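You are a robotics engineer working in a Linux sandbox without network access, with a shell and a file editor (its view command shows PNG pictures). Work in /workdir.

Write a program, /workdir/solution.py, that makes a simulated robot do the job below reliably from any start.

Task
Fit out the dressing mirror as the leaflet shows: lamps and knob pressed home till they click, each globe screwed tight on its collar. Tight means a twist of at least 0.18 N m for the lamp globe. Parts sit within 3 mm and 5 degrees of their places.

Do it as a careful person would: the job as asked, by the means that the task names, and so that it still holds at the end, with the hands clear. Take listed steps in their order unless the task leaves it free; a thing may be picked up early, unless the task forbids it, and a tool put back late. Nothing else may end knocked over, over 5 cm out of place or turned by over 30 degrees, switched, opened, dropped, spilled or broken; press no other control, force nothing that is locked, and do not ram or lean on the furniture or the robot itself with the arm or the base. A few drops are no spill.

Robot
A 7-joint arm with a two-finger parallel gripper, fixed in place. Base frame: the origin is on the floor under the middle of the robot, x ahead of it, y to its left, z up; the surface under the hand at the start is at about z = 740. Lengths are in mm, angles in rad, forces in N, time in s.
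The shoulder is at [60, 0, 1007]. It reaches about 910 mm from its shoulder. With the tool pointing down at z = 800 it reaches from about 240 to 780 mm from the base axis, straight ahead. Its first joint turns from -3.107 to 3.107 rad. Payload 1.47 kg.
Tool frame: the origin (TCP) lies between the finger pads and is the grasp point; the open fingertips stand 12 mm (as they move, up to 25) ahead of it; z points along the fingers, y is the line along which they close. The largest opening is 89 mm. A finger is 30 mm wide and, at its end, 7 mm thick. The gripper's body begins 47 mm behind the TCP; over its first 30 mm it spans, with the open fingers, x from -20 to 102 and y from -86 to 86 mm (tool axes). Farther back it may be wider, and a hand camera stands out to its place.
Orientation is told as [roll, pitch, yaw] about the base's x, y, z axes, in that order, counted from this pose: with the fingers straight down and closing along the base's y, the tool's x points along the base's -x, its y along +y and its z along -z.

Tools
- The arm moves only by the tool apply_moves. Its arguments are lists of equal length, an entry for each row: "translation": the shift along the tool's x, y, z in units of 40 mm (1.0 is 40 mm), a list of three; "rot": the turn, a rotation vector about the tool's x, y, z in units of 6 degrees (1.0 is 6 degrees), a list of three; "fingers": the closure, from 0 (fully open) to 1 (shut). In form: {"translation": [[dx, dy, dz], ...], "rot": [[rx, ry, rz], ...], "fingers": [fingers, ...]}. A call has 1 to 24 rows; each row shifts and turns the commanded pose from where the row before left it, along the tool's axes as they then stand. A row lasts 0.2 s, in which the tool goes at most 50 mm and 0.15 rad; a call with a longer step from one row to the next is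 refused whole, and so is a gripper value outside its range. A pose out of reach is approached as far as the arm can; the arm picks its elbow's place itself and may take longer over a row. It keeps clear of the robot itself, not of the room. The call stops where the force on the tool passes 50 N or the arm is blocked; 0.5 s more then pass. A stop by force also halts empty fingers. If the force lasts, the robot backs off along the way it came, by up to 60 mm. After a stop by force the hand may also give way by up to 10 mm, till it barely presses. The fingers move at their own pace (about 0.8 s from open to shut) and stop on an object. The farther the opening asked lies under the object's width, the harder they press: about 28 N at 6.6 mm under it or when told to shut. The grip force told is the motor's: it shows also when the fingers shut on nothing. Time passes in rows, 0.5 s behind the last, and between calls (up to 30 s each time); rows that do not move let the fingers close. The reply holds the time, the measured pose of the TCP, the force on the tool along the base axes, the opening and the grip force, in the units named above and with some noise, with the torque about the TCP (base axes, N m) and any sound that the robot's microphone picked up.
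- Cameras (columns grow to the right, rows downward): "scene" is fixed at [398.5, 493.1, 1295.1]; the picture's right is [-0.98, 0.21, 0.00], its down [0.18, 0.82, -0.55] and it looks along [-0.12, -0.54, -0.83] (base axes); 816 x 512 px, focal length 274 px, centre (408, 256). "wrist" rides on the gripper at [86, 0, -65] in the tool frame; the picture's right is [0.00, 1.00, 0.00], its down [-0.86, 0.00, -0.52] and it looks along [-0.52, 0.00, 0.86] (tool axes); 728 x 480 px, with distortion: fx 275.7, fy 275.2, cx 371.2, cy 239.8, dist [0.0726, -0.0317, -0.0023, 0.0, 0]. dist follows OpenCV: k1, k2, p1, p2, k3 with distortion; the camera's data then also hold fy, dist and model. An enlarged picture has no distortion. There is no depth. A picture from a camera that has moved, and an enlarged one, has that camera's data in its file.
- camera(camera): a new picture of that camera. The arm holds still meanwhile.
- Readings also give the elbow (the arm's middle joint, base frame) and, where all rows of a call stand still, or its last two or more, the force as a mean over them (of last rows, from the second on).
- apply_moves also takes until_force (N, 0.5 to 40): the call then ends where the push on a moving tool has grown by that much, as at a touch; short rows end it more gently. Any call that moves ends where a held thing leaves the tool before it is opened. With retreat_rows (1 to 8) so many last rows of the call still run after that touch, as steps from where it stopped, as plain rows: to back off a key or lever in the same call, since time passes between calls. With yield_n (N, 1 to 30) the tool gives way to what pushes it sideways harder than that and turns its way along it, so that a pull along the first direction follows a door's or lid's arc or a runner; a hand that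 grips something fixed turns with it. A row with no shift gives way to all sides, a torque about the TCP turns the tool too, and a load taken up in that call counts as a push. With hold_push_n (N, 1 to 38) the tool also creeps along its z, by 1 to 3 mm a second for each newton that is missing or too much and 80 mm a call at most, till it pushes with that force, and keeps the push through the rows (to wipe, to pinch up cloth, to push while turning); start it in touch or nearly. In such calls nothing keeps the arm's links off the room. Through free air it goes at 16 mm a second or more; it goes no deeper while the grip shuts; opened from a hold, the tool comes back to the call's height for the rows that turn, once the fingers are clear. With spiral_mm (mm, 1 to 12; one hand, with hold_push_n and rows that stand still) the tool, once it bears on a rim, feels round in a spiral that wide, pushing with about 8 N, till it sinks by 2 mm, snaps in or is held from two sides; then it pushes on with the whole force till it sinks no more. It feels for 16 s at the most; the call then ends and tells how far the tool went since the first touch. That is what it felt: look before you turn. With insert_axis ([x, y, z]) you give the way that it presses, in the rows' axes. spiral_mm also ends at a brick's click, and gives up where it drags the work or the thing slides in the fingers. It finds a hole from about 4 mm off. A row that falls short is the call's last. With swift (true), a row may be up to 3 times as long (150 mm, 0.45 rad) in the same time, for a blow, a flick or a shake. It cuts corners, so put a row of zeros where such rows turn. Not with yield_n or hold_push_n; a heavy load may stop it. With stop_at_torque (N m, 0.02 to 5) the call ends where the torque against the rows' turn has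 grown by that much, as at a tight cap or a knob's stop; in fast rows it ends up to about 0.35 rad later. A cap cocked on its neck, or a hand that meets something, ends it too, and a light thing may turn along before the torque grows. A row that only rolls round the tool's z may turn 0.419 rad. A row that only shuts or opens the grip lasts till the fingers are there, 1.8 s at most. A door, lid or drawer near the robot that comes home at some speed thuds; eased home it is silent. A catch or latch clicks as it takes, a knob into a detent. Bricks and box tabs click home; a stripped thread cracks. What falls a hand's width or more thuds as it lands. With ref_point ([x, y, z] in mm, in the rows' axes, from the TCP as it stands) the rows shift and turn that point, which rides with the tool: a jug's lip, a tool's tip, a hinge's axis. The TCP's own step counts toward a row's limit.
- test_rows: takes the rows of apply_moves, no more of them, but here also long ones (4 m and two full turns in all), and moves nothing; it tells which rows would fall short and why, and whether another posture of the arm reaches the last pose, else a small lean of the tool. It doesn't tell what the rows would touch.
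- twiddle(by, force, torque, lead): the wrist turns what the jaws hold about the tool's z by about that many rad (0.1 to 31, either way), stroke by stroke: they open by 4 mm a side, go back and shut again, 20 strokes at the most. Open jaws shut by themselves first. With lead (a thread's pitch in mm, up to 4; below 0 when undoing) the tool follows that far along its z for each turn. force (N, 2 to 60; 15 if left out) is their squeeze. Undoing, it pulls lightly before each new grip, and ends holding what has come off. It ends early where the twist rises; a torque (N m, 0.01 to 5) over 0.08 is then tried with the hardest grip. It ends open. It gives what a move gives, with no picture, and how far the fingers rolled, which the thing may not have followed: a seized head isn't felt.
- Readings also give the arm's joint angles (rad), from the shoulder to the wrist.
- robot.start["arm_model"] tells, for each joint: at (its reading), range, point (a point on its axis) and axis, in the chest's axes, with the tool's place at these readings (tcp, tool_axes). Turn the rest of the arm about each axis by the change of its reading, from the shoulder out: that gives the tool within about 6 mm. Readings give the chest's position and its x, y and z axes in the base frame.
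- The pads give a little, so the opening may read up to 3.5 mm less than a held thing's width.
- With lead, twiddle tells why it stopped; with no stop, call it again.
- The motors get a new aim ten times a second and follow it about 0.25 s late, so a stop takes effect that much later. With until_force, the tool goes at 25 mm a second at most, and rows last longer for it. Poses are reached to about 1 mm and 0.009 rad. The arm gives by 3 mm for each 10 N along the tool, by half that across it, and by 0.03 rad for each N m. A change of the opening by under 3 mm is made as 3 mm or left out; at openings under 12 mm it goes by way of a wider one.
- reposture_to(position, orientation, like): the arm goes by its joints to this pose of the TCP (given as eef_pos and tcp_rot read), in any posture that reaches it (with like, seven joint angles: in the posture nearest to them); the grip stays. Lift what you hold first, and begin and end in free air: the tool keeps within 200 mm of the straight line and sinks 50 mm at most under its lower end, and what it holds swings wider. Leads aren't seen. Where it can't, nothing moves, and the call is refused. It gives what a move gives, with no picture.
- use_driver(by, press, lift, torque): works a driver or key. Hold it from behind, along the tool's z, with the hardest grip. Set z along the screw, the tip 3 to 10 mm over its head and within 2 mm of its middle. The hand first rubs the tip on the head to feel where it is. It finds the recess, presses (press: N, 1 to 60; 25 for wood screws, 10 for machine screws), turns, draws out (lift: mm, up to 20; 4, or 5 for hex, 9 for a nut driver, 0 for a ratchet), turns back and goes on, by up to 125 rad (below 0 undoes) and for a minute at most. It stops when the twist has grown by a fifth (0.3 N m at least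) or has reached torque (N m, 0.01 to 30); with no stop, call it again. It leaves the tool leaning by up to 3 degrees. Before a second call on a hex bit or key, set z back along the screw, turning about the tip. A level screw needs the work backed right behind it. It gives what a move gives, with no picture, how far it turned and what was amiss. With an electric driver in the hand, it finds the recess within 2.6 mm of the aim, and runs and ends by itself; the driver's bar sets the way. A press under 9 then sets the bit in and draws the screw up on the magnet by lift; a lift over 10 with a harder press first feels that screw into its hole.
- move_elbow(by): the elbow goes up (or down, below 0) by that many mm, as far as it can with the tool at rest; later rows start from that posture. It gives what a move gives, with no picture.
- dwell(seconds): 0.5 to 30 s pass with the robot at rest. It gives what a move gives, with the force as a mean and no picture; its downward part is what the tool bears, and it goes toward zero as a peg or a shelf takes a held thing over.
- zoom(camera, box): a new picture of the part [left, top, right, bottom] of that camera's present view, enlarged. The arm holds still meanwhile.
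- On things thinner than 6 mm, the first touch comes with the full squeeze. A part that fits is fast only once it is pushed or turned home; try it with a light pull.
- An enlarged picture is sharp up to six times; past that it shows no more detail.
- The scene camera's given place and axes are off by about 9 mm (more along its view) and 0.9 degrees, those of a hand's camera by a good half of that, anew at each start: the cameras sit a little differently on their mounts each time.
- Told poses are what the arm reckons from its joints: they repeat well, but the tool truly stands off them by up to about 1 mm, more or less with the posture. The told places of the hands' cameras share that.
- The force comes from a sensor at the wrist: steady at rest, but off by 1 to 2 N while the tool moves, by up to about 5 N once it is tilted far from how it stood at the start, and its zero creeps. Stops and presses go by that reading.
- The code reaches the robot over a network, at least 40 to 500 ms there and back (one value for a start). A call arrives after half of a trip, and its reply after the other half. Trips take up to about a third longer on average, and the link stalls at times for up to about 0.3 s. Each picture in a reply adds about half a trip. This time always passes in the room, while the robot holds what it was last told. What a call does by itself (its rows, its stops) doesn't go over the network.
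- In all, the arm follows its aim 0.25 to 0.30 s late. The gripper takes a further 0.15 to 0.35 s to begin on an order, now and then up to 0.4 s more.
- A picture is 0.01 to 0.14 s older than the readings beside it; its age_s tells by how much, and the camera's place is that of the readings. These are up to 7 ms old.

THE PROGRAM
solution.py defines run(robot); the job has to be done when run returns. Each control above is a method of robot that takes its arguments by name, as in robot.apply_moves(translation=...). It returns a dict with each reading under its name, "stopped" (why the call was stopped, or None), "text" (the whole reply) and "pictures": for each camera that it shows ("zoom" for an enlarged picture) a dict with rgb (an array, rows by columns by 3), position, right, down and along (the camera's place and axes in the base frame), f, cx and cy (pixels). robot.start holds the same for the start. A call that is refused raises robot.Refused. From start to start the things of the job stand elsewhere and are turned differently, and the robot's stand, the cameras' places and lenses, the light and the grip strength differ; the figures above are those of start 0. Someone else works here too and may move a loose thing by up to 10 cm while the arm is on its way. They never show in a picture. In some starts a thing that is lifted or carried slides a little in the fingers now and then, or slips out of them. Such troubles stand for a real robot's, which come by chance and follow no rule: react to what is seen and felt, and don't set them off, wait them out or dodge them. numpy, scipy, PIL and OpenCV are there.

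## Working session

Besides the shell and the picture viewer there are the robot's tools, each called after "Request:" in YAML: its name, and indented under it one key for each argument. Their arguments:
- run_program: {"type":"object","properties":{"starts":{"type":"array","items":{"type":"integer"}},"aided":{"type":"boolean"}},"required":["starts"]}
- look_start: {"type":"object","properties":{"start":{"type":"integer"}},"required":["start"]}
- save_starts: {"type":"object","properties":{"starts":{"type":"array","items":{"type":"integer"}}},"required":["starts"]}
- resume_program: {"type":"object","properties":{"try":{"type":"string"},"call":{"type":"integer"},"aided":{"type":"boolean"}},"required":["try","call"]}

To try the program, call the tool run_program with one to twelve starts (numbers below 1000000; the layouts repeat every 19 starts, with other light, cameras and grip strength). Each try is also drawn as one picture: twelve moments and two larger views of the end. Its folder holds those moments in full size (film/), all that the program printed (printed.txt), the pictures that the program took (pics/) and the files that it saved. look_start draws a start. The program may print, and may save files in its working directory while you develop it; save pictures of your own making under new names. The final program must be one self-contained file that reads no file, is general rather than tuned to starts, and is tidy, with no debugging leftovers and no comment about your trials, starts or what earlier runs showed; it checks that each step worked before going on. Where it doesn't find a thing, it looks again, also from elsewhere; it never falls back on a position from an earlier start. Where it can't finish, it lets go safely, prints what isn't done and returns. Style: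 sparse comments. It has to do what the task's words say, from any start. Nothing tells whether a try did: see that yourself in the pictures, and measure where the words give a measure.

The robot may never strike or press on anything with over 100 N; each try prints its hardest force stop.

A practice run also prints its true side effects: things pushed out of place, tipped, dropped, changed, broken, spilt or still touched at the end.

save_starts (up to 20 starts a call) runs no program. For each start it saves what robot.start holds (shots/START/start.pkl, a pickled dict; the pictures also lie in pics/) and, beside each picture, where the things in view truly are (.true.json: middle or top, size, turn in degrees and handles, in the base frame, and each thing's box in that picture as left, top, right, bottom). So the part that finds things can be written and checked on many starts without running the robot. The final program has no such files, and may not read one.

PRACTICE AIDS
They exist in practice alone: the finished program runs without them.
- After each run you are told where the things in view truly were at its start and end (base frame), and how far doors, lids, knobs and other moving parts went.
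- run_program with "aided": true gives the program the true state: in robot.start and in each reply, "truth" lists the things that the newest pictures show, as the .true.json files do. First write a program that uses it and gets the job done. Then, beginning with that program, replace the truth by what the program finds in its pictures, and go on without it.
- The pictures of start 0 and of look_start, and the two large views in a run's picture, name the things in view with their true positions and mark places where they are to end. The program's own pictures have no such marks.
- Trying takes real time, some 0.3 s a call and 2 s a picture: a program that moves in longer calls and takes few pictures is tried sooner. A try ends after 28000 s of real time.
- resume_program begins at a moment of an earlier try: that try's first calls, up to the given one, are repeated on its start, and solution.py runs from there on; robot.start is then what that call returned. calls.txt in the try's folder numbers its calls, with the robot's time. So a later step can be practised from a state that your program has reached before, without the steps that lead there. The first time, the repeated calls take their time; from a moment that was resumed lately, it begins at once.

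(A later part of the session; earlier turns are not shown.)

```bash
cd /workdir && cat src/d_frame.py src/e_shape.py src/f_detect.py
```

```text
# ---------------------------------------------------------------- the frame

SEATS = np.array([[-80, -115], [-80, 115], [80, -115], [80, 115], [0, -115], [0, 115], [-94.5, 0]])
SHAFT, SHAFT_TOP = 6, 780.0
SEATED = {"collar": 772.0, "warm": 792.5, "daylight": 792.5, "globe": 801.5, "knob": 778.0}


@dataclass
class Slab:
    """A level rectangle, given by the middle of its top; the frame's own x points away from the knob."""
    centre: np.ndarray
    yaw: float
    half: tuple = (120, 150)

    def point(self, xy, z):
        return at_height(self.centre + turn(self.yaw * UP)[:, :2] @ xy, z)

    def covers(self, points, margin=0.0):
        own = (points - self.centre) @ turn(self.yaw * UP)[:, :2]
        return (np.abs(own) < np.add(self.half, margin)).all(-1)


def spot_frame(view, yaws=np.arange(0, 360, 3) * DEG):
    """Rough pose of the pink border round the glass, and how clearly it shows."""
    sheet = Sheet((-100, -900), (1100, 900), 5)
    image, seen = sheet.unfold(view, DECK)
    pink = image @ [1, -1.8, 0.8]
    if seen.sum() < 3000:
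        return None, 0
    pink = np.where(seen, np.clip((pink - np.median(pink[seen]) - 0.1) * 15, -1, 1), 0).astype(np.float32)
    offsets = Sheet((-220, -220), (221, 221), 5).points(0)
    best = None, 0
    for yaw in yaws:
        x, y, _ = np.moveaxis(offsets @ turn(yaw * UP), -1, 0)
        border = (np.abs(x) < 120) & (np.abs(y) < 150) & ~((np.abs(x - 20) < 87) & (np.abs(y) < 77))
        rest = (np.abs(x) < 140) & (np.abs(y) < 170) & ~border
        match = cv2.filter2D(pink, -1, (border / border.sum() - rest / rest.sum()) / 2, borderType=cv2.BORDER_CONSTANT)
        _, top, _, cell = cv2.minMaxLoc(match)
        if top > best[1]:
            best = Slab(sheet.point(cell, DECK), wrap(yaw)), top
    return best


def sight_sockets(views, frame, marks, reach):
    """For every socket that shows near its expected place: the view, its place on the frame and its pixel."""
    sightings = []
    for view in views:
        for xy, (shape, z) in zip(SEATS[:SHAFT], marks):
            p = frame.point(xy, z)
            for _, p in scan(view, shape, p, UP, reach) if shows(view, p, 20) else []:
                p, _ = fit([view], shape, p, UP, height=1e3, reaches=(1.5, 0.8, 0.5))
                if support([view], shape, p, UP) > 0.3:
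                    sightings.append((view, xy, z, view.pixels(p)))
    return sightings


def adjust(frame, sightings, mount=None):
    """Fits the frame, and the camera's mount if one is given, to sightings; also gives their misses in mm."""
    def posed(x):
        if mount is not None:
            mount[:] = x[3:]
        return Slab(at_height(x, DECK), x[2] / 100)

    def misses(x):
        slab = posed(x)
        return np.array([(view.pixels(slab.point(xy, z)) - u) / view.scale(slab.point(xy, z))
                         for view, xy, z, u in sightings])

    x = np.r_[frame.centre[:2], 100 * frame.yaw, [] if mount is None else mount]
    for scale in (3, 0.5):
        x = least_squares(lambda x: np.r_[misses(x).ravel(), 0.05 * x[3:]], x, loss="cauchy", f_scale=scale).x
    return posed(x), norm(misses(x))


# ---------------------------------------------------------------- turned shapes


def circle(r, h, count):
    t = np.arange(count) * math.tau / count
    return np.stack([r * np.cos(t), r * np.sin(t), np.full(count, h)], 1), np.stack([-np.sin(t), np.cos(t), 0 * t], 1)


class Shape:
    """A turned part: a closed (radius, height) profile, and perhaps a clear ball about the origin."""

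    def __init__(self, profile, ball=0.0, unseen=()):
        self.profile, self.ball, self.unseen = np.array(profile, float), ball, unseen
        self.size = max(ball, norm(self.profile).max())
        solid = np.zeros((700, 300), np.uint8)
        if len(profile) > 2:
            cv2.fillPoly(solid, [np.round((self.profile + [0, 35]) * 10).astype(np.int32)], 1)
        self.solid = cv2.erode(solid, np.ones((3, 3), np.uint8)) > 0
        arc = [ball * flat(a)[:2] for a in np.linspace(-1.57, 1.57, 12)] if ball else []
        self.points = np.vstack([np.zeros((1, 3))] + [
            circle(r, h, 1 + round(8 * r))[0] for line in (self.profile, arc) for a, b in zip(line, line[1:])
            for r, h in np.linspace(a, b, 2 + int(1.3 * norm(b - a)))])

    def skin(self, p, axis, every=1):
        return p + self.points[::every] @ basis(axis).T

    def below(self, axis):
        """How far it reaches down from its origin."""
        return max(self.ball, (self.profile @ [norm(axis[:2]), -axis[2]]).max())

    def outline(self, p, axis, eye, pace=2.0):
        """Points and tangents of the edges that show from `eye`."""
        B = basis(axis)
        eye = (eye - p) @ B
        aside, pieces = norm(eye[:2]), []
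        for i, ((r, h), (r2, h2)) in enumerate(zip(self.profile, np.roll(self.profile, -1, 0))):
            if r > 0 and i not in self.unseen:
                pieces.append(circle(r, h, max(12, round(math.tau * r / pace))))
            if r == r2 > 0 and h2 - h > 2.5 and aside > 1.2 * r:
                heights = np.linspace(h + 0.8, h2 - 0.8, max(2, round((h2 - h) / pace)))[:, None]
                for way in (-1, 1):
                    foot = r * flat(heading(eye) + way * math.acos(r / aside))
                    pieces.append((foot + heights * UP, 0 * heights + UP))
        if self.ball:
            share = self.ball / norm(eye)
            ring = circle(self.ball * math.sqrt(1 - share ** 2), self.ball * share, round(math.tau * self.ball / pace))
            pieces.append([x @ basis(unit(eye)).T for x in ring])
        P, T = (np.vstack(x) for x in zip(*pieces))
        ray = P[:, None] + unit(eye - P)[:, None] * np.r_[0.5, 1, 1.5, 2:42:1.5][:, None]
        rows = np.clip(ray[..., 2] * 10 + 350.5, 0, 699).astype(int)
        columns = np.clip(norm(ray[..., :2]) * 10 + 0.5, 0, 299).astype(int)
        shows = ~self.solid[rows, columns].any(1)
        return p + P[shows] @ B.T, T[shows] @ B.T


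CAPSULE = Shape([(0, -18.5), (5, -18.5), (6, -17.5), (6, -6.5), (8, -6.5), (8, 1.5), (8, 15.5), (5, 18.5), (0, 18.5)])
SHAPES = {
    "collar": Shape([(13.5, -4), (20, -4), (20, 3.6), (13.5, 4), (12.5, 3), (12.5, -3)], unseen=(0,)),
    "warm": CAPSULE,
    "daylight": CAPSULE,
    "globe": Shape([(13.2, -25.5), (15.5, -25.5), (15.5, -16.5), (12.4, -16.5), (12.4, -24.7)], ball=23.5),
    "knob": Shape([(0, 3), (3.3, 3), (3.3, -9), (13, -9), (13, 7.5), (11.5, 9), (0, 9)], unseen=(1,)),
    "cup": Shape([(6.5, -14), (12, -14), (12, 0), (6.5, 0)], unseen=(0,)),
}
BALL = Shape([(0, 0)], ball=23.5)
RING = Shape([(0, -4), (20, -4), (20, 3.6), (0, 3.6)])
SOCKET = Shape([(6.35, -10), (12, -10), (12, -1.2), (10.8, 0), (7.35, 0), (6.35, -1)], unseen=(0, 1))
LIT_SOCKET = Shape([(0, -10), (12, -10), (12, -1.2), (10.8, 0), (8, 0), (8, 8), (8, 22), (5, 25), (0, 25)], unseen=(1,))
SPINDLE = Shape([(0, -12), (3, -12), (3, -1), (2, 0), (0, 0)], unseen=(1,))


def trace(view, shape, p, axis, pace=2.0):
    """A shape's edges: their points in space, their pixels and their normals in the picture."""
    P, T = shape.outline(p, axis, view.eye, pace)
    u = view.pixels(P)
    return P, u, unit(view.pixels(P + 0.1 * T) - u)[:, ::-1] * [1, -1]


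def evenly(n):
    """Doubled-angle normals, weighted so that every edge direction counts alike."""
    doubled = np.stack([n[:, 0] ** 2 - n[:, 1] ** 2, 2 * n[:, 0] * n[:, 1]], 1)
    weight = 1 / (np.exp(3 * (doubled @ doubled.T - 1)).sum(1) + 1)
    return doubled * weight[:, None] / max(weight.sum(), 1e-9)


def shows(view, p, size=15):
    return view.inside(view.pixels(p), 0.6 * size * view.scale(p))


def support(views, shape, p, axis):
    """How well the pictures bear the shape's edges out, from about 0 to 1."""
    total, count = 0.0, 5
    for view in views:
        _, u, n = trace(view, shape, p, axis)
        shrink = max(1, round(view.scale(p) / 2.2))
        ok = view.inside(u)
        u = (u[ok] + 0.5) / shrink - 0.5 + grid([-0.6, 0, 0.6], [-0.6, 0, 0.6])[:, None]
        total += ok.sum() * (sample(view.field(shrink), u) * evenly(n[ok])).sum((1, 2)).max()
        count += 0.5 * (ok.sum() + len(ok))
    return total / count


def scan(view, shape, p, axis, reach, least=None):
    """Slides the shape over the picture near p: the best (score, place), or all peaks over `least`."""
    _, u, n = trace(view, shape, p, axis, 1.6)
    shrink = max(1, round(view.scale(p) / 1.3))
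    u = (u + 0.5) / shrink - 0.5
    span = math.ceil(reach * view.scale(p) / shrink)
    corner = np.floor(u.min(0)).astype(int) - 2
    size = np.ceil(u.max(0)).astype(int) - corner + 3
    if size.max() > 250:
        return []
    stamp = np.zeros((size[1], size[0], 2), np.float32)
    np.add.at(stamp, tuple(np.round(u - corner).astype(int).T[::-1]), evenly(n))
    shift = np.float32([[1, 0, span - corner[0]], [0, 1, span - corner[1]]])
    window = cv2.warpAffine(view.field(shrink), shift, tuple(map(int, size + 2 * span)), flags=cv2.INTER_NEAREST)
    score = blur(cv2.matchTemplate(window, stamp, cv2.TM_CCORR), 0.7)
    peaks = (score == cv2.dilate(score, np.ones((13, 13)))) & (score >= (score.max() if least is None else least))
    return [(score[i, j], view.ground(view.pixels(p) + (np.array([j, i]) - span) * shrink, p[2]))
            for i, j in np.argwhere(peaks)[:12]]


def edges(view, u, n, reach):
    """The distance along each normal to the likeliest edge, and its weight."""
    steps = np.arange(-math.ceil(2 * reach) - 2, math.ceil(2 * reach) + 3) / 2
    line = u[:, None] + steps[:, None] * n[:, None]
    strip = sum(sample(view.log, line + k * n[:, None, ::-1] * [1, -1]) for k in (-1, 0, 1)) / 3
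    slope, steps = norm(strip[:, 2:] - strip[:, :-2]), steps[2:-2]
    before, here, after = slope[:, :-2], slope[:, 1:-1], slope[:, 2:]
    merit = np.sqrt(here) * (here >= before) * (here > after) * np.exp(-(steps / reach) ** 2)
    best = np.arange(len(u)), merit.argmax(1)
    offset = steps[best[1]] + (before - after)[best] / np.minimum(4 * (before - 2 * here + after)[best], -1e-6)
    weight = np.minimum(here[best] / 0.06, 1) * (merit[best] > 0.1) * view.inside(u)
    return np.where(weight > 0, offset, 0), weight


def fit(views, shape, p, axis, free_tilt=False, height=0.02, reaches=(2.5, 2, 1.2, 0.8, 0.5, 0.4)):
    """Pulls a shape onto the edges in the pictures; `height` is the stiffness that keeps its z."""
    z = p[2]
    for reach in reaches:
        H = np.diag([1e-3, 1e-3, height, *[1.0 if free_tilt else 1e9] * 3])
        g = np.r_[0, 0, height * (z - p[2]), 0, 0, 0]
        for view in views:
            P, u, n = trace(view, shape, p, axis, 1.2)
            scale = view.scale(p)
            offset, weight = edges(view, u, n, max(reach * scale, 1.2))
            shift = np.stack([((view.pixels(P + d) - u) * n).sum(1) for d in np.eye(3) / 10], 1) * 10 / scale
            J = np.hstack([shift, np.cross(P - p, shift)])
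            weight = weight * min(scale / 4, 1) ** 2 / (1 + (offset / max(0.5 * reach * scale, 0.7)) ** 2)
            H += J.T @ (J * weight[:, None])
            g += J.T @ (weight * offset / scale)
        step = np.linalg.solve(H, g)
        step /= max(1, norm(step[:3]) / 3, norm(step[3:]) / 0.2)
        p, axis = p + step[:3], turn(step[3:]) @ axis
    return p, axis


# ---------------------------------------------------------------- loose parts

LAMPS = ("warm", "daylight")
CORNERS = np.array([[-1, -1], [1, -1], [1, 1], [-1, 1]])
USUAL_SUPPORT = {"collar": 0.62, "warm": 0.36, "daylight": 0.36, "globe": 0.42, "knob": 0.62, "cup": 0.68}
CREDIBLE = 0.68


def fan(*rings):
    return [leaning(angle * DEG, i * math.tau / count) for angle, count in rings for i in range(count)]


LAMP_AXES = fan((0, 1), (90, 24), (65, 12), (115, 12))
AXES = {
    "collar": fan((0, 1), (20, 8)),
    "warm": LAMP_AXES,
    "daylight": LAMP_AXES,
    "globe": fan((0, 1), (20, 6), (78, 24), (105, 20), (135, 16), (159, 10), (180, 1)),
    "knob": fan((0, 1), (22, 6), (90, 16), (180, 1)),
    "cup": [UP],
}


@dataclass(eq=False)
class Part:
    kind: str
    p: np.ndarray
    axis: np.ndarray
    score: float = 1.0
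    failed: tuple = ()

    @property
    def shape(self):
        return SHAPES[self.kind]

    @property
    def bottom(self):
        return self.p[2] - self.shape.below(self.axis)

    def spine(self):
        """Points along its middle, and its thickness round them."""
        if self.kind in LAMPS:
            return self.p + np.linspace(-12, 12, 5)[:, None] * self.axis, 8
        return self.p[None], {"collar": 20, "globe": 24, "knob": 13, "cup": 12}[self.kind]

    def overlaps(self, other):
        (a, ra), (b, rb) = self.spine(), other.spine()
        if "cup" in (self.kind, other.kind) and any(x.kind in LAMPS and tilt(x.axis) < 0.5 for x in (self, other)):
            return False
        return norm(a[:, None] - b).min() < max(ra, rb) + 0.25 * min(ra, rb)


def warmth(log):
    return log[..., 0] - log[..., 2]


def tint(view, p, axis):
    """How much warmer a lamp's head looks than its white band."""
    side = unit(np.cross(axis, view.eye - p))
    front = np.cross(side, axis)
    ring = np.array([front * math.cos(a) + side * math.sin(a) for a in np.linspace(-0.9, 0.9, 7)]) * 8
    head, band = (np.median(warmth(sample(view.log, view.pixels(p + ring + np.array(heights)[:, None, None] * axis))))
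                  for heights in ((5, 9, 13, 17), (-4, -2.5, -1)))
    return head - band


def likeness(views, kind, p, axis):
    """About 1 for a part that is really there."""
    score = support(views, SHAPES[kind], p, axis) / USUAL_SUPPORT[kind]
    if kind == "globe":
        score *= np.clip(support(views, BALL, p, axis) / 0.33, 0.3, 1.1)
    if kind in LAMPS:
        share = max(tint(view, p, axis) / (0.7 if kind == "warm" else -0.25) for view in views)
        score *= np.clip(share, 0.3 + 0.5 * (tilt(axis) < 0.3), 1)
    return score


def best_views(world, views, p, size):
    views = [view for view in views if shows(view, p, size) and not world.hides(p, view.eye)]
    return sorted(views, key=lambda view: norm(view.eye - p) / view.f)[:4]


def settle(world, views, kind, p, reach, axes=None, head=0):
    """The best fitting part of that kind whose middle, or the point `head` up its axis, is near p."""
    shape, free = SHAPES[kind], kind != "cup"
    views = best_views(world, views, p, shape.size)
    if not views:
        return None
    guesses = [(score, q, axis) for axis in axes or AXES[kind]
               for score, q in scan(views[0], shape, p - head * axis, axis, reach)]
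    fits = []
    for _, q, axis in guesses[:1] + sorted(guesses[1:], key=lambda guess: -guess[0])[:4 if kind in LAMPS else 2]:
        q, axis = fit(views[:1], shape, q, axis, free, 1, (2.5, 1.5, 1))
        levels = world.levels(q, shape.size)
        q = max((views[0].ground(views[0].pixels(q), level + shape.below(axis)) for level in levels),
                key=lambda q: support(views, shape, q, axis))
        q, axis = fit(views, shape, q, axis, free, 1, (2, 1.5, 1, 0.7, 0.5, 0.4))
        part = Part(kind, q, axis, likeness(views, kind, q, axis))
        part.score -= 0.06 * max(min(abs(part.bottom - level) for level in levels) - 3, 0)
        fits.append(part)
    return max(fits, key=lambda part: part.score, default=None)


def hints(world, view, allowed):
    """Places in one picture that are worth a closer fit: (strength, kind, place)."""
    found = []
    for u in grid(np.arange(60, view.size[0], 121), np.arange(60, view.size[1], 120)):
        spots = [p for p in view.ground(u + 50 * CORNERS, BOARD) if allowed(p)]
        if spots:
            level = max(np.median(world.ground(np.array(spots))), BOARD - 2)
            for kind, shape, rise in (("collar", SHAPES["collar"], 4), ("globe", SHAPES["globe"], 25.5),
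                                      ("globe", BALL, 20), ("knob", SHAPES["knob"], 9), ("cup", SHAPES["cup"], 16)):
                p = view.ground(u, level + rise)
                found += [(score / USUAL_SUPPORT[kind], kind, q)
                          for score, q in scan(view, shape, p, UP, 64 / view.scale(p), 0.2)]
    shade = warmth(view.log - world.white)
    for kind, mask in (("warm", shade > 1.05), ("daylight", shade < -0.25)):
        depth = cv2.distanceTransform((mask & (view.blind == 0)).astype(np.uint8), cv2.DIST_L2, 5)
        for row, column in np.argwhere((depth == cv2.dilate(depth, np.ones((15, 15)))) & (depth > 2.5)):
            p = view.ground([column, row], world.ground(view.ground([column, row], 756)) + 9)
            if 2.5 < depth[row, column] / view.scale(p) < 11:
                found.append((0.5 + view.log[row, column].max() / 50, kind, p))
    return found


def find_parts(world, views, allowed, known=()):
    """The known parts, and others that the pictures show where `allowed` holds, likeliest first."""
    tried, parts = [(part.kind, part.p) for part in world.fitted_parts()], list(known)
    for _, kind, p in sorted((h for view in views for h in hints(world, view, allowed)), key=lambda h: -h[0]):
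        if not allowed(p) or any(k == kind and norm(q - p) < 6 for k, q in tried):
            continue
        if any(x.score > 0.9 and norm(x.spine()[0] - p).min() < 0.8 * x.spine()[1]
               and x.shape.size >= SHAPES[kind].size - 4 for x in parts):
            continue
        tried.append((kind, p))
        part = settle(world, views, kind, p, 9, head=10 * (kind in LAMPS))
        if part and part.score > CREDIBLE and not world.mimics(part):
            parts.append(part)
    kept = []
    for part in sorted(parts, key=lambda x: -x.score - 0.1 * (x in known) + 0.25 * (x.kind == "knob")):
        if not any(part.overlaps(other) for other in kept):
            kept.append(part)
    return kept
```

```bash
cd /workdir && cat src/g_world.py src/h_plan.py
```

```text
# ---------------------------------------------------------------- the table

MAP = Sheet((-400, -900), (1000, 900), 2)


def disc(r):
    y, x = np.mgrid[-int(r):int(r) + 1, -int(r):int(r) + 1]
    return (np.hypot(x, y) <= r + 0.01).astype(np.uint8)


def opened(mask, r):
    return cv2.morphologyEx(mask.astype(np.uint8), cv2.MORPH_OPEN, disc(r)) > 0


def patches(mask, least):
    """Outer contours of at least so many cells, largest first."""
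    contours = cv2.findContours(mask.astype(np.uint8), cv2.RETR_EXTERNAL, cv2.CHAIN_APPROX_NONE)[0]
    return [c[:, 0] for c in sorted(contours, key=cv2.contourArea, reverse=True) if cv2.contourArea(c) > least]


def hull(shape, points):
    corners = cv2.convexHull(np.round(points).astype(np.int32))
    return cv2.fillConvexPoly(np.zeros(shape, np.uint8), corners, 1) > 0


def rectangle(points, z):
    """The slab that most of a contour follows."""
    def gaps(x):
        return (np.abs((points - x[:2]) @ turn(x[4] * UP)[:2, :2]) - x[2:4]).max(1)

    fits = []
    for angle in np.arange(0, 90, 15) * DEG:
        low, high = np.percentile(points @ turn(angle * UP)[:2, :2], [8, 92], axis=0)
        guess = np.r_[turn(angle * UP)[:2, :2] @ (low + high) / 2, (high - low) / 2, angle]
        fits.append(least_squares(gaps, guess, loss="cauchy", f_scale=2, x_scale=[1, 1, 1, 1, 0.005]))
    x = min(fits, key=lambda result: result.cost).x
    return Slab(at_height(x, z), x[4], tuple(x[2:4] + 1))


class World:
    def __init__(self):
        self.frame = None
        self.boards, self.parts = [], []
        self.fitted = [[] for _ in SEATS]
        self.white = np.zeros(3)
        self.top = np.zeros(MAP.shape, bool)
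        self.tall = np.full(MAP.shape, RIM + 45, np.float32)

    def seat(self, number, z):
        return self.frame.point(SEATS[number], z)

    def mark(self, number):
        """What shows at a seat: a shape and the height of its origin."""
        kinds = self.fitted[number]
        if "globe" in kinds:
            return SHAPES["globe"], SEATED["globe"]
        return (SPINDLE, SHAFT_TOP) if number == SHAFT else (LIT_SOCKET if len(kinds) > 1 else SOCKET, RIM)

    def stock(self, kind):
        return [part for part in self.parts if part.kind == kind and len(part.failed) < 5]

    def fitted_parts(self):
        return [Part(kind, self.seat(i, SEATED[kind]), UP) for i, kinds in enumerate(self.fitted) for kind in kinds]

    def mimics(self, part):
        """Whether a find is more likely a socket, or something already fitted, than a loose part."""
        if part.kind == "cup" and self.ground(part.p) != BOARD:
            return True
        sockets = [Part("cup", self.seat(i, DECK + 9), UP) for i in range(SHAFT)] if part.kind == "knob" else []
        layer = {"warm": 1, "daylight": 1, "globe": 2}
        return any(part.overlaps(other) for other in sockets + self.fitted_parts()
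                   if layer.get(other.kind, 0) >= layer.get(part.kind, 0))

    def ground(self, points, margin=0.0):
        z = np.full(points.shape[:-1], TABLE)
        for slab in self.boards + [self.frame] * (self.frame is not None):
            z = np.where(slab.covers(points, margin), slab.centre[2], z)
        return z

    def levels(self, p, size):
        """The heights that a thing near p may rest on."""
        levels = set(self.ground(p + circle(size, 0, 12)[0]))
        if min(norm(self.seat(i, p[2]) - p) for i in range(len(SEATS))) < size + 12:
            levels |= {DECK + 6, DECK + 12, RIM}
        return levels

    def hides(self, p, eye):
        """Whether the frame stands between a point beside it and the eye."""
        edge = p + (eye - p) * max(DECK - p[2], 0) / (eye[2] - p[2])
        return self.frame.covers(edge, 2) and not self.frame.covers(p)

    def may_hold(self, p):
        cells = MAP.cells(p + circle(22, 0, 8)[0])
        return sample(self.top.view(np.uint8), cells).any() and not (sample(self.tall, cells) > 0).all()

    def chart(self, views):
        """Maps the bare table, the boards on it and whatever else stands there."""
        rims = [sample(view.log, view.pixels(p + circle(9, 0, 20)[0]))
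                for view in views for p in (self.seat(i, RIM) for i in range(SHAFT)) if shows(view, p)]
        if rims and not any(self.fitted):
            rims = np.vstack(rims)
            self.white = np.median(rims - rims[:, 1:2], axis=0)
        bare, lit, wood, seen = (np.zeros(MAP.shape, np.float32) for _ in range(4))
        for view in views:
            image, covered = MAP.unfold(view, TABLE)
            image = blur(image, 1) - self.white
            grey_green = covered & (np.abs(warmth(image) + 0.11) < 0.12) & (image @ [-1, 2, -1] > 0.025)
            bare += grey_green
            lit += grey_green & (image[..., 1] > np.percentile(view.log[..., 1], 85) - 0.45)
            image, covered = MAP.unfold(view, BOARD)
            wood += covered & (warmth(image - self.white) > 0.3)
            seen += covered
        places = MAP.points(0)
        frame = self.frame.covers(places, 6)
        bare, lit = (opened(x & ~frame, 3) for x in (bare > 0, lit > 0.3 * seen))
        whole = patches(cv2.dilate((lit | frame).astype(np.uint8), disc(6)), 0)[0]
        self.top = cv2.erode(hull(MAP.shape, whole).astype(np.uint8), disc(6)) > 0
        wood = opened((wood > 0.4 * seen) & self.top & ~frame, 2)
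        self.boards = [rectangle(MAP.low + rim * MAP.cell, BOARD) for rim in patches(wood, 3000)
                       if wood[hull(MAP.shape, rim)].mean() > 0.5 and radius(MAP.point(rim.mean(0), 0)) < 800]
        known = bare | frame | (self.ground(places) > TABLE)
        outward = places - at_height(SHOULDER, 0)
        distance = norm(outward)
        behind = (distance > 680) & (unit(outward) @ flat(bearing(self.frame.centre)) > 0.8)
        sector = (np.arctan2(outward[..., 1], outward[..., 0]) / DEG + 180).astype(int) % 360
        self.tall[:] = 0
        for rim in patches(opened((self.top | behind) & (seen > 0) & ~known, 8), 2200):
            patch = hull(MAP.shape, np.vstack([rim, rim + 100 * unit(outward[rim[:, 1], rim[:, 0], :2])])) & ~known
            front = np.full(360, np.inf)
            np.minimum.at(front, sector[patch], distance[patch])
            depth = distance[patch] - minimum_filter1d(front, 7)[sector[patch]]
            self.tall[patch] = TABLE + np.minimum(25 + 2.2 * depth, 260)
        self.top &= seen > 0

    def relief(self, sheet, skip=None):
        """The height of everything known, cell by cell."""
        places = sheet.points(0)
        heights = np.maximum(sample(self.tall, MAP.cells(places)), self.ground(places, 0.3)).astype(np.float32)
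        things = [(part.shape, part.p, part.axis) for part in self.parts + self.fitted_parts() if part is not skip]
        if self.frame:
            things += [(SOCKET, self.seat(i, RIM), UP) for i in range(SHAFT)] + [(SPINDLE, self.seat(SHAFT, SHAFT_TOP), UP)]
        for shape, p, axis in things:
            if (sheet.cells(p) > -30).all() and (sheet.cells(p) < np.array(sheet.shape[::-1]) + 30).all():
                points = shape.skin(p, axis, 1 if sheet.cell < 2 else 5)
                np.maximum.at(heights, sheet.index(points), points[:, 2])
        return heights


# ---------------------------------------------------------------- planning

PITCHES = np.array([0, -12, 12, -25, 25, 38, -35, 50, 60]) * DEG
SEATING_PITCH = {"collar": (-26, 40), "warm": (-26, 67), "daylight": (-26, 67), "globe": (-15, 27), "knob": (-26, 40)}
LAYING_PITCH = (-36, 63)
HOVER = 45.0
REGRASP = 12.0


def box(low, high, pace):
    """Points on the faces of a box."""
    points = grid(*(np.linspace(a, b, 1 + math.ceil((b - a) / pace)) for a, b in zip(low, high)))
    return points[((points == low) | (points == high)).any(1)]


FINGER = box((-15, 0, 0), (15, 7, 15), 5)
FINGER = np.vstack([FINGER[(FINGER[:, 2] < 15) | (np.abs(FINGER[:, 0]) == 15)], grid([-15, 0, 15], [0, 7], np.arange(20, 66, 7))])
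BODY = np.vstack([box((-38, -86, -100), (38, 86, -47), 18), box((38, -48, -95), (102, 48, -54), 18),
                  box((-70, -50, -175), (60, 50, -110), 25)] + [circle(r, z, 36)[0] for r, z in ((110, -205), (131, -247))])


def fingers(opening):
    x, y, back = FINGER.T
    y = opening / 2 + y * (1 + back / 14)
    return np.vstack([np.stack([x, way * y, tip(opening) - back], 1) for way in (-1, 1)])


class Relief:
    """Heights of the surroundings, widened by a margin."""

    def __init__(self, sheet, heights, margin):
        self.sheet, self.heights = sheet, cv2.dilate(heights, disc(margin / sheet.cell))

    def depth(self, points):
        """How far the deepest of the points lies under the surface."""
        return (self.heights[self.sheet.index(points)] - points[..., 2]).max(-1)


def skyline(world, margin, skip=None):
    sheet = Sheet((-400, -900), (1100, 1000), 4)
    return Relief(sheet, world.relief(sheet, skip), margin)


def close_ups(world, p, margins, skip=None):
    sheet = Sheet(p - 110, p + 110, 0.75)
    heights = world.relief(sheet, skip)
    return [Relief(sheet, heights, margin) for margin in margins]


def strain(p, R, rises=(0, HOVER)):
    """How awkward it is for the arm to come down to a pose; infinite out of reach."""
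    return 0.3 * max(min(postures(p + rise * UP, R)[1], default=np.inf) for rise in rises)


def lifted(p, R, excess):
    """The nearest place over p, within reach if that can be, where the hand is well clear of everything."""
    places = [p - inward * flat(bearing(p)) for inward in (0, 20, 40, 70, 100)]
    places = [q + max(excess(q, R) + 25, 0) * UP for q in places]
    return next((q for q in places if len(postures(q, R)[0])), places[0])


def upright_pitch(axis):
    """The pitch of the hand that stands an axis, given in tool axes, upright."""
    return math.atan2(axis[0], -axis[2])


def aligned(axis, goal):
    across = np.cross(axis, goal)
    return turn(unit(across) * math.atan2(norm(across), axis @ goal))


def regrasps(kind, axis, slack=0):
    """How often a part that is held with this axis has to be laid down and taken anew."""
    pitch = upright_pitch(axis) / DEG
    low, high = SEATING_PITCH[kind]
    if abs(axis[1]) < 0.2 and low - slack <= pitch <= high + slack:
        return 0
    gap = abs(wrap((pitch - np.mean(LAYING_PITCH)) * DEG)) / DEG - np.ptp(LAYING_PITCH) / 2
    return 1 if kind in LAMPS or (gap <= 0 and abs(axis[1]) < 0.2) else 2 + max(gap - 78, 0) / 30


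def bare_pin(held, width):
    """How much of a held lamp's lower end stands clear of the fingers, for many places of its middle."""
    edge = np.linspace(-15, 15, 21)
    x, back = np.r_[edge, 0 * edge - 15, 0 * edge + 15], np.r_[0 * edge, edge + 15, edge + 15]
    offsets = np.stack([x, 0 * x + width / 2, tip(width) - back], 1) - held.p[..., None, :]
    along = offsets @ held.axis
    return np.where(norm(offsets) ** 2 - along ** 2 < 14 ** 2, along, 99).min(-1) + held.shape.below(UP)


def flanks(part, R):
    """Where each of the two fingers would touch a part, in tool axes from its middle."""
    points = part.shape.skin(0, part.axis) @ R
    slack = 1.0 if part.kind == "globe" else 0.2
    sides = [points[y > y.max() - slack] for y in (-points[:, 1], points[:, 1])]
    return np.array([side[np.linspace(0, len(side) - 1, 14).astype(int)] for side in sides])


@dataclass
class Grasp:
    cost: float
    p: np.ndarray
    R: np.ndarray
    width: float
    opening: float

    def above(self, rise):
        way = UP - self.R[2, 1] * self.R[:, 1]
        return self.p + rise * way / way[2]


def attitudes(part):
    """Hand axes in which the fingers can close on a part, each with its cost."""
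    slant, facing = tilt(part.axis), heading(part.axis)
    square, all_round = [facing, facing + math.pi], list(np.arange(36) * 10 * DEG)
    if part.kind == "globe":
        sides = square + [side for side in all_round if abs(part.axis @ flat(side + math.pi / 2)) < 0.3]
        found = [(hand(side, pitch), 0) for side in sides for pitch in PITCHES]
    elif slant < 30 * DEG or slant > 150 * DEG:
        base = aligned(UP, part.axis * np.sign(part.axis[2]))
        found = [(base @ hand(side, pitch), 0) for side in square + all_round for pitch in PITCHES]
    else:
        found = [(hand(side, pitch), 0) for side in square for pitch in [math.pi / 2 - slant - 25 * DEG, *PITCHES]]
        for skew in np.array([0, -15, 15, -28, 28, -40, 40]) * DEG if part.kind in LAMPS else []:
            base = aligned(flat(facing), part.axis)
            found += [(base @ hand(side + math.pi / 2 + skew, pitch), 2 + 8 * skew ** 2) for side in square for pitch in PITCHES]
    for R, cost in found:
        cost += REGRASP * regrasps(part.kind, part.axis @ R) + 2 * R[2, 0] ** 2 + 25 * R[2, 1] ** 2
        cost += 40 * (part.axis @ R[:, 1]) ** 2 * (part.kind == "globe")
        yield R, cost + 4 * sum(norm(rotvec(R.T @ failed)) < 0.3 for failed in part.failed)


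def plan_grasp(world, part, like=None):
    """The best way to take a part, or None."""
    around = skyline(world, 12, part)
    rooms = list(zip((5.0, 3.5, 2.2, 1.5), close_ups(world, part.p, (5, 2.5, 1.1, 0), part), (0, 1, 3, 7)))
    options = [(cost + (0 if like is None else 3 * min(norm(rotvec(like.T @ R)), 1)), R) for R, cost in attitudes(part)]
    best = Grasp(np.inf, part.p, DOWN, 0, 0)
    for base, R in sorted(options, key=lambda option: option[0]):
        if base >= best.cost:
            break
        axis, contact = part.axis @ R, flanks(part, R)
        low, high = contact[..., 1].min(), contact[..., 1].max()
        width = high - low
        middle = part.p + R @ [0, (low + high) / 2, 6 - tip(width)]
        base += strain(middle, R)
        if base >= best.cost:
            continue
        way = unit(UP - R[2, 1] * R[:, 1])
        row = middle + np.arange(-26, 26.1, 1.5)[:, None] * np.cross(R[:, 1], way)
        floor = np.maximum(around.depth(row[:, None] + BODY @ R.T) + 6, -14)
        for gap, room, penalty in rooms:
            if base + penalty >= best.cost:
                break
            swept = np.vstack([fingers(width + 2 * gap), fingers(width)]) @ R.T
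            rise = np.maximum(room.depth(row[:, None] + swept) + 1.5, floor)
            places = row[:, None] + (rise[:, None] + [0, 1, 2, 4, 6, 8, 10, 13])[..., None] * way / way[2]
            held = Part(part.kind, (part.p - places) @ R, axis)
            touch = held.p[..., None, None, :] + contact
            inside = np.minimum(15 - np.abs(touch[..., 0]), tip(width) - touch[..., 2])
            share = np.clip(inside / 2, 0, 1).mean(-1).min(-1)
            cost = base + penalty + 5 * (1 - share) + 20 * np.maximum(0.5 - share, 0) + np.where(share < 0.25, np.inf, 0)
            cost += (held.p[..., 0] / (20 if part.kind in LAMPS else 6)) ** 2 + 0.02 * inside.mean((-1, -2))
            if part.kind in LAMPS and not regrasps(part.kind, axis):
                pin = bare_pin(held, width)
                cost += np.where(pin < (14 if tilt(part.axis) < 0.5 else 6.5), REGRASP + 1, 0.5 * np.maximum(9 - pin, 0))
            i = np.unravel_index(cost.argmin(), cost.shape)
            if cost[i] < best.cost and strain(places[i], R) < np.inf:
                best = Grasp(cost[i], places[i], R, width, width + 2 * gap)
    return best if best.cost < np.inf else None


def shortfall(around, room, p, R, width):
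    """How far the hand has to stay above a pose, and be able to open there."""
    swept = np.vstack([fingers(width), fingers(width + 10)])
    return max(0, room.depth(p + swept @ R.T) + 1, around.depth(p + BODY @ R.T) + 6)


def plan_seating(world, held, width, goal, like=None):
    """The hand's pose that brings a held part upright to `goal`, or as near above it as there is room; or None."""
    around, (room,) = skyline(world, 12), close_ups(world, goal, (1,))
    sides = np.arange(24) * 15 * DEG if like is None else [heading(like[:, 0])]
    poses = []
    for side in sides:
        R = hand(side, upright_pitch(held.axis))
        R = aligned(R @ held.axis, UP) @ R
        p = goal - R @ held.p
        rise = shortfall(around, room, p, R, width)
        crowding = max(0, around.depth(p + BODY @ R.T) + 25) / 10
        drawn_back = min(strain(p - 45 * flat(side), R, (70,)), 4)
        poses.append((strain(p, R, (0, 80)) + drawn_back + rise + crowding, p + rise * UP, R))
    cost, p, R = min(poses, key=lambda pose: pose[0])
    return (p, R) if cost < np.inf else None


def unrest(kind, axis):
    """The cost of laying a part down with this axis."""
    slant = tilt(axis) / DEG
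    if kind in LAMPS:
        return 4 * max(abs(slant - 90) - 2, 0)
    if kind == "globe":
        return min(2 * slant, REGRASP + max(slant - 78, 0) / 8 + 2 * max(78 - slant, 0))
    return min(2 * slant, REGRASP + 3 * abs(slant - 90), 2 * REGRASP + 3 * (180 - slant))


def free_spots(world, near):
    """Level, roomy places within easy reach, best first."""
    heights = world.relief(MAP)
    rough = (cv2.dilate(heights, disc(2)) - cv2.erode(heights, disc(2)) > 1) | (heights > BOARD + 1) | ~world.top
    room = cv2.distanceTransform((~rough).astype(np.uint8), cv2.DIST_L2, 5) * MAP.cell
    rim = cv2.distanceTransform(world.top.astype(np.uint8), cv2.DIST_L2, 5) * MAP.cell
    places = MAP.points(0)
    merit = (np.minimum(room, 75) + 0.5 * np.minimum(rim, 130) - ((radius(places) - 520) / 22) ** 2
             - 0.03 * norm(places - at_height(near, 0)) - 1000 * (room < 28))
    spots = []
    while len(spots) < 3 and merit.max() > -500:
        cell = np.unravel_index(merit.argmax(), merit.shape)
        spots.append(at_height(places[cell], heights[cell]))
        merit[norm(places - places[cell]) < 70] = -1000
    return spots


def plan_laying(world, held, width, near, like=None):
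    """The hand's pose that lays a held part on a free spot, well placed for the next grasp; or None."""
    axis = unit(held.axis * [1, 0, 1]) if abs(held.axis[1]) < 0.3 else held.axis
    hull_points = np.vstack([fingers(width), BODY]) - held.p

    def harm(pitch):
        R = hand(0, pitch)
        drop = -(hull_points @ R[2]).min() - held.shape.below(R @ axis)
        return unrest(held.kind, R @ axis) + pitch ** 2 + 1.5 * max(drop, 0)

    pitch = min(np.arange(*LAYING_PITCH, 0.5) * DEG, key=harm)
    around, poses = skyline(world, 12), []
    for rank, spot in enumerate(free_spots(world, near if like is None else like[0])):
        room, = close_ups(world, spot, (4,))
        for side in np.arange(12) * 30 * DEG if like is None else [heading(like[1][:, 0])]:
            R = hand(side, pitch)
            if tilt(R @ held.axis) < 20 * DEG and held.kind not in LAMPS:
                R = aligned(R @ held.axis, UP) @ R
            part = Part(held.kind, spot + (held.shape.below(R @ held.axis) + 0.3) * UP, R @ held.axis)
            p = part.p - R @ held.p
            rise = shortfall(around, room, p, R, width)
            detour = 0.7 * rank if like is None else norm(p - like[0]) / 10
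            poses.append((strain(p, R) + rise + rise ** 2 / 4 + detour, p + rise * UP, R, part))
    poses = sorted((pose for pose in poses if pose[0] < np.inf), key=lambda pose: pose[0])[:16]

    def total(pose):
        grasp = plan_grasp(world, pose[3])
        return pose[0] + (grasp.cost if grasp else 100)

    if poses and like is None and tilt(poses[0][3].axis) > 20 * DEG:
        poses.sort(key=total)
    return poses[0][1:3] if poses else None
```

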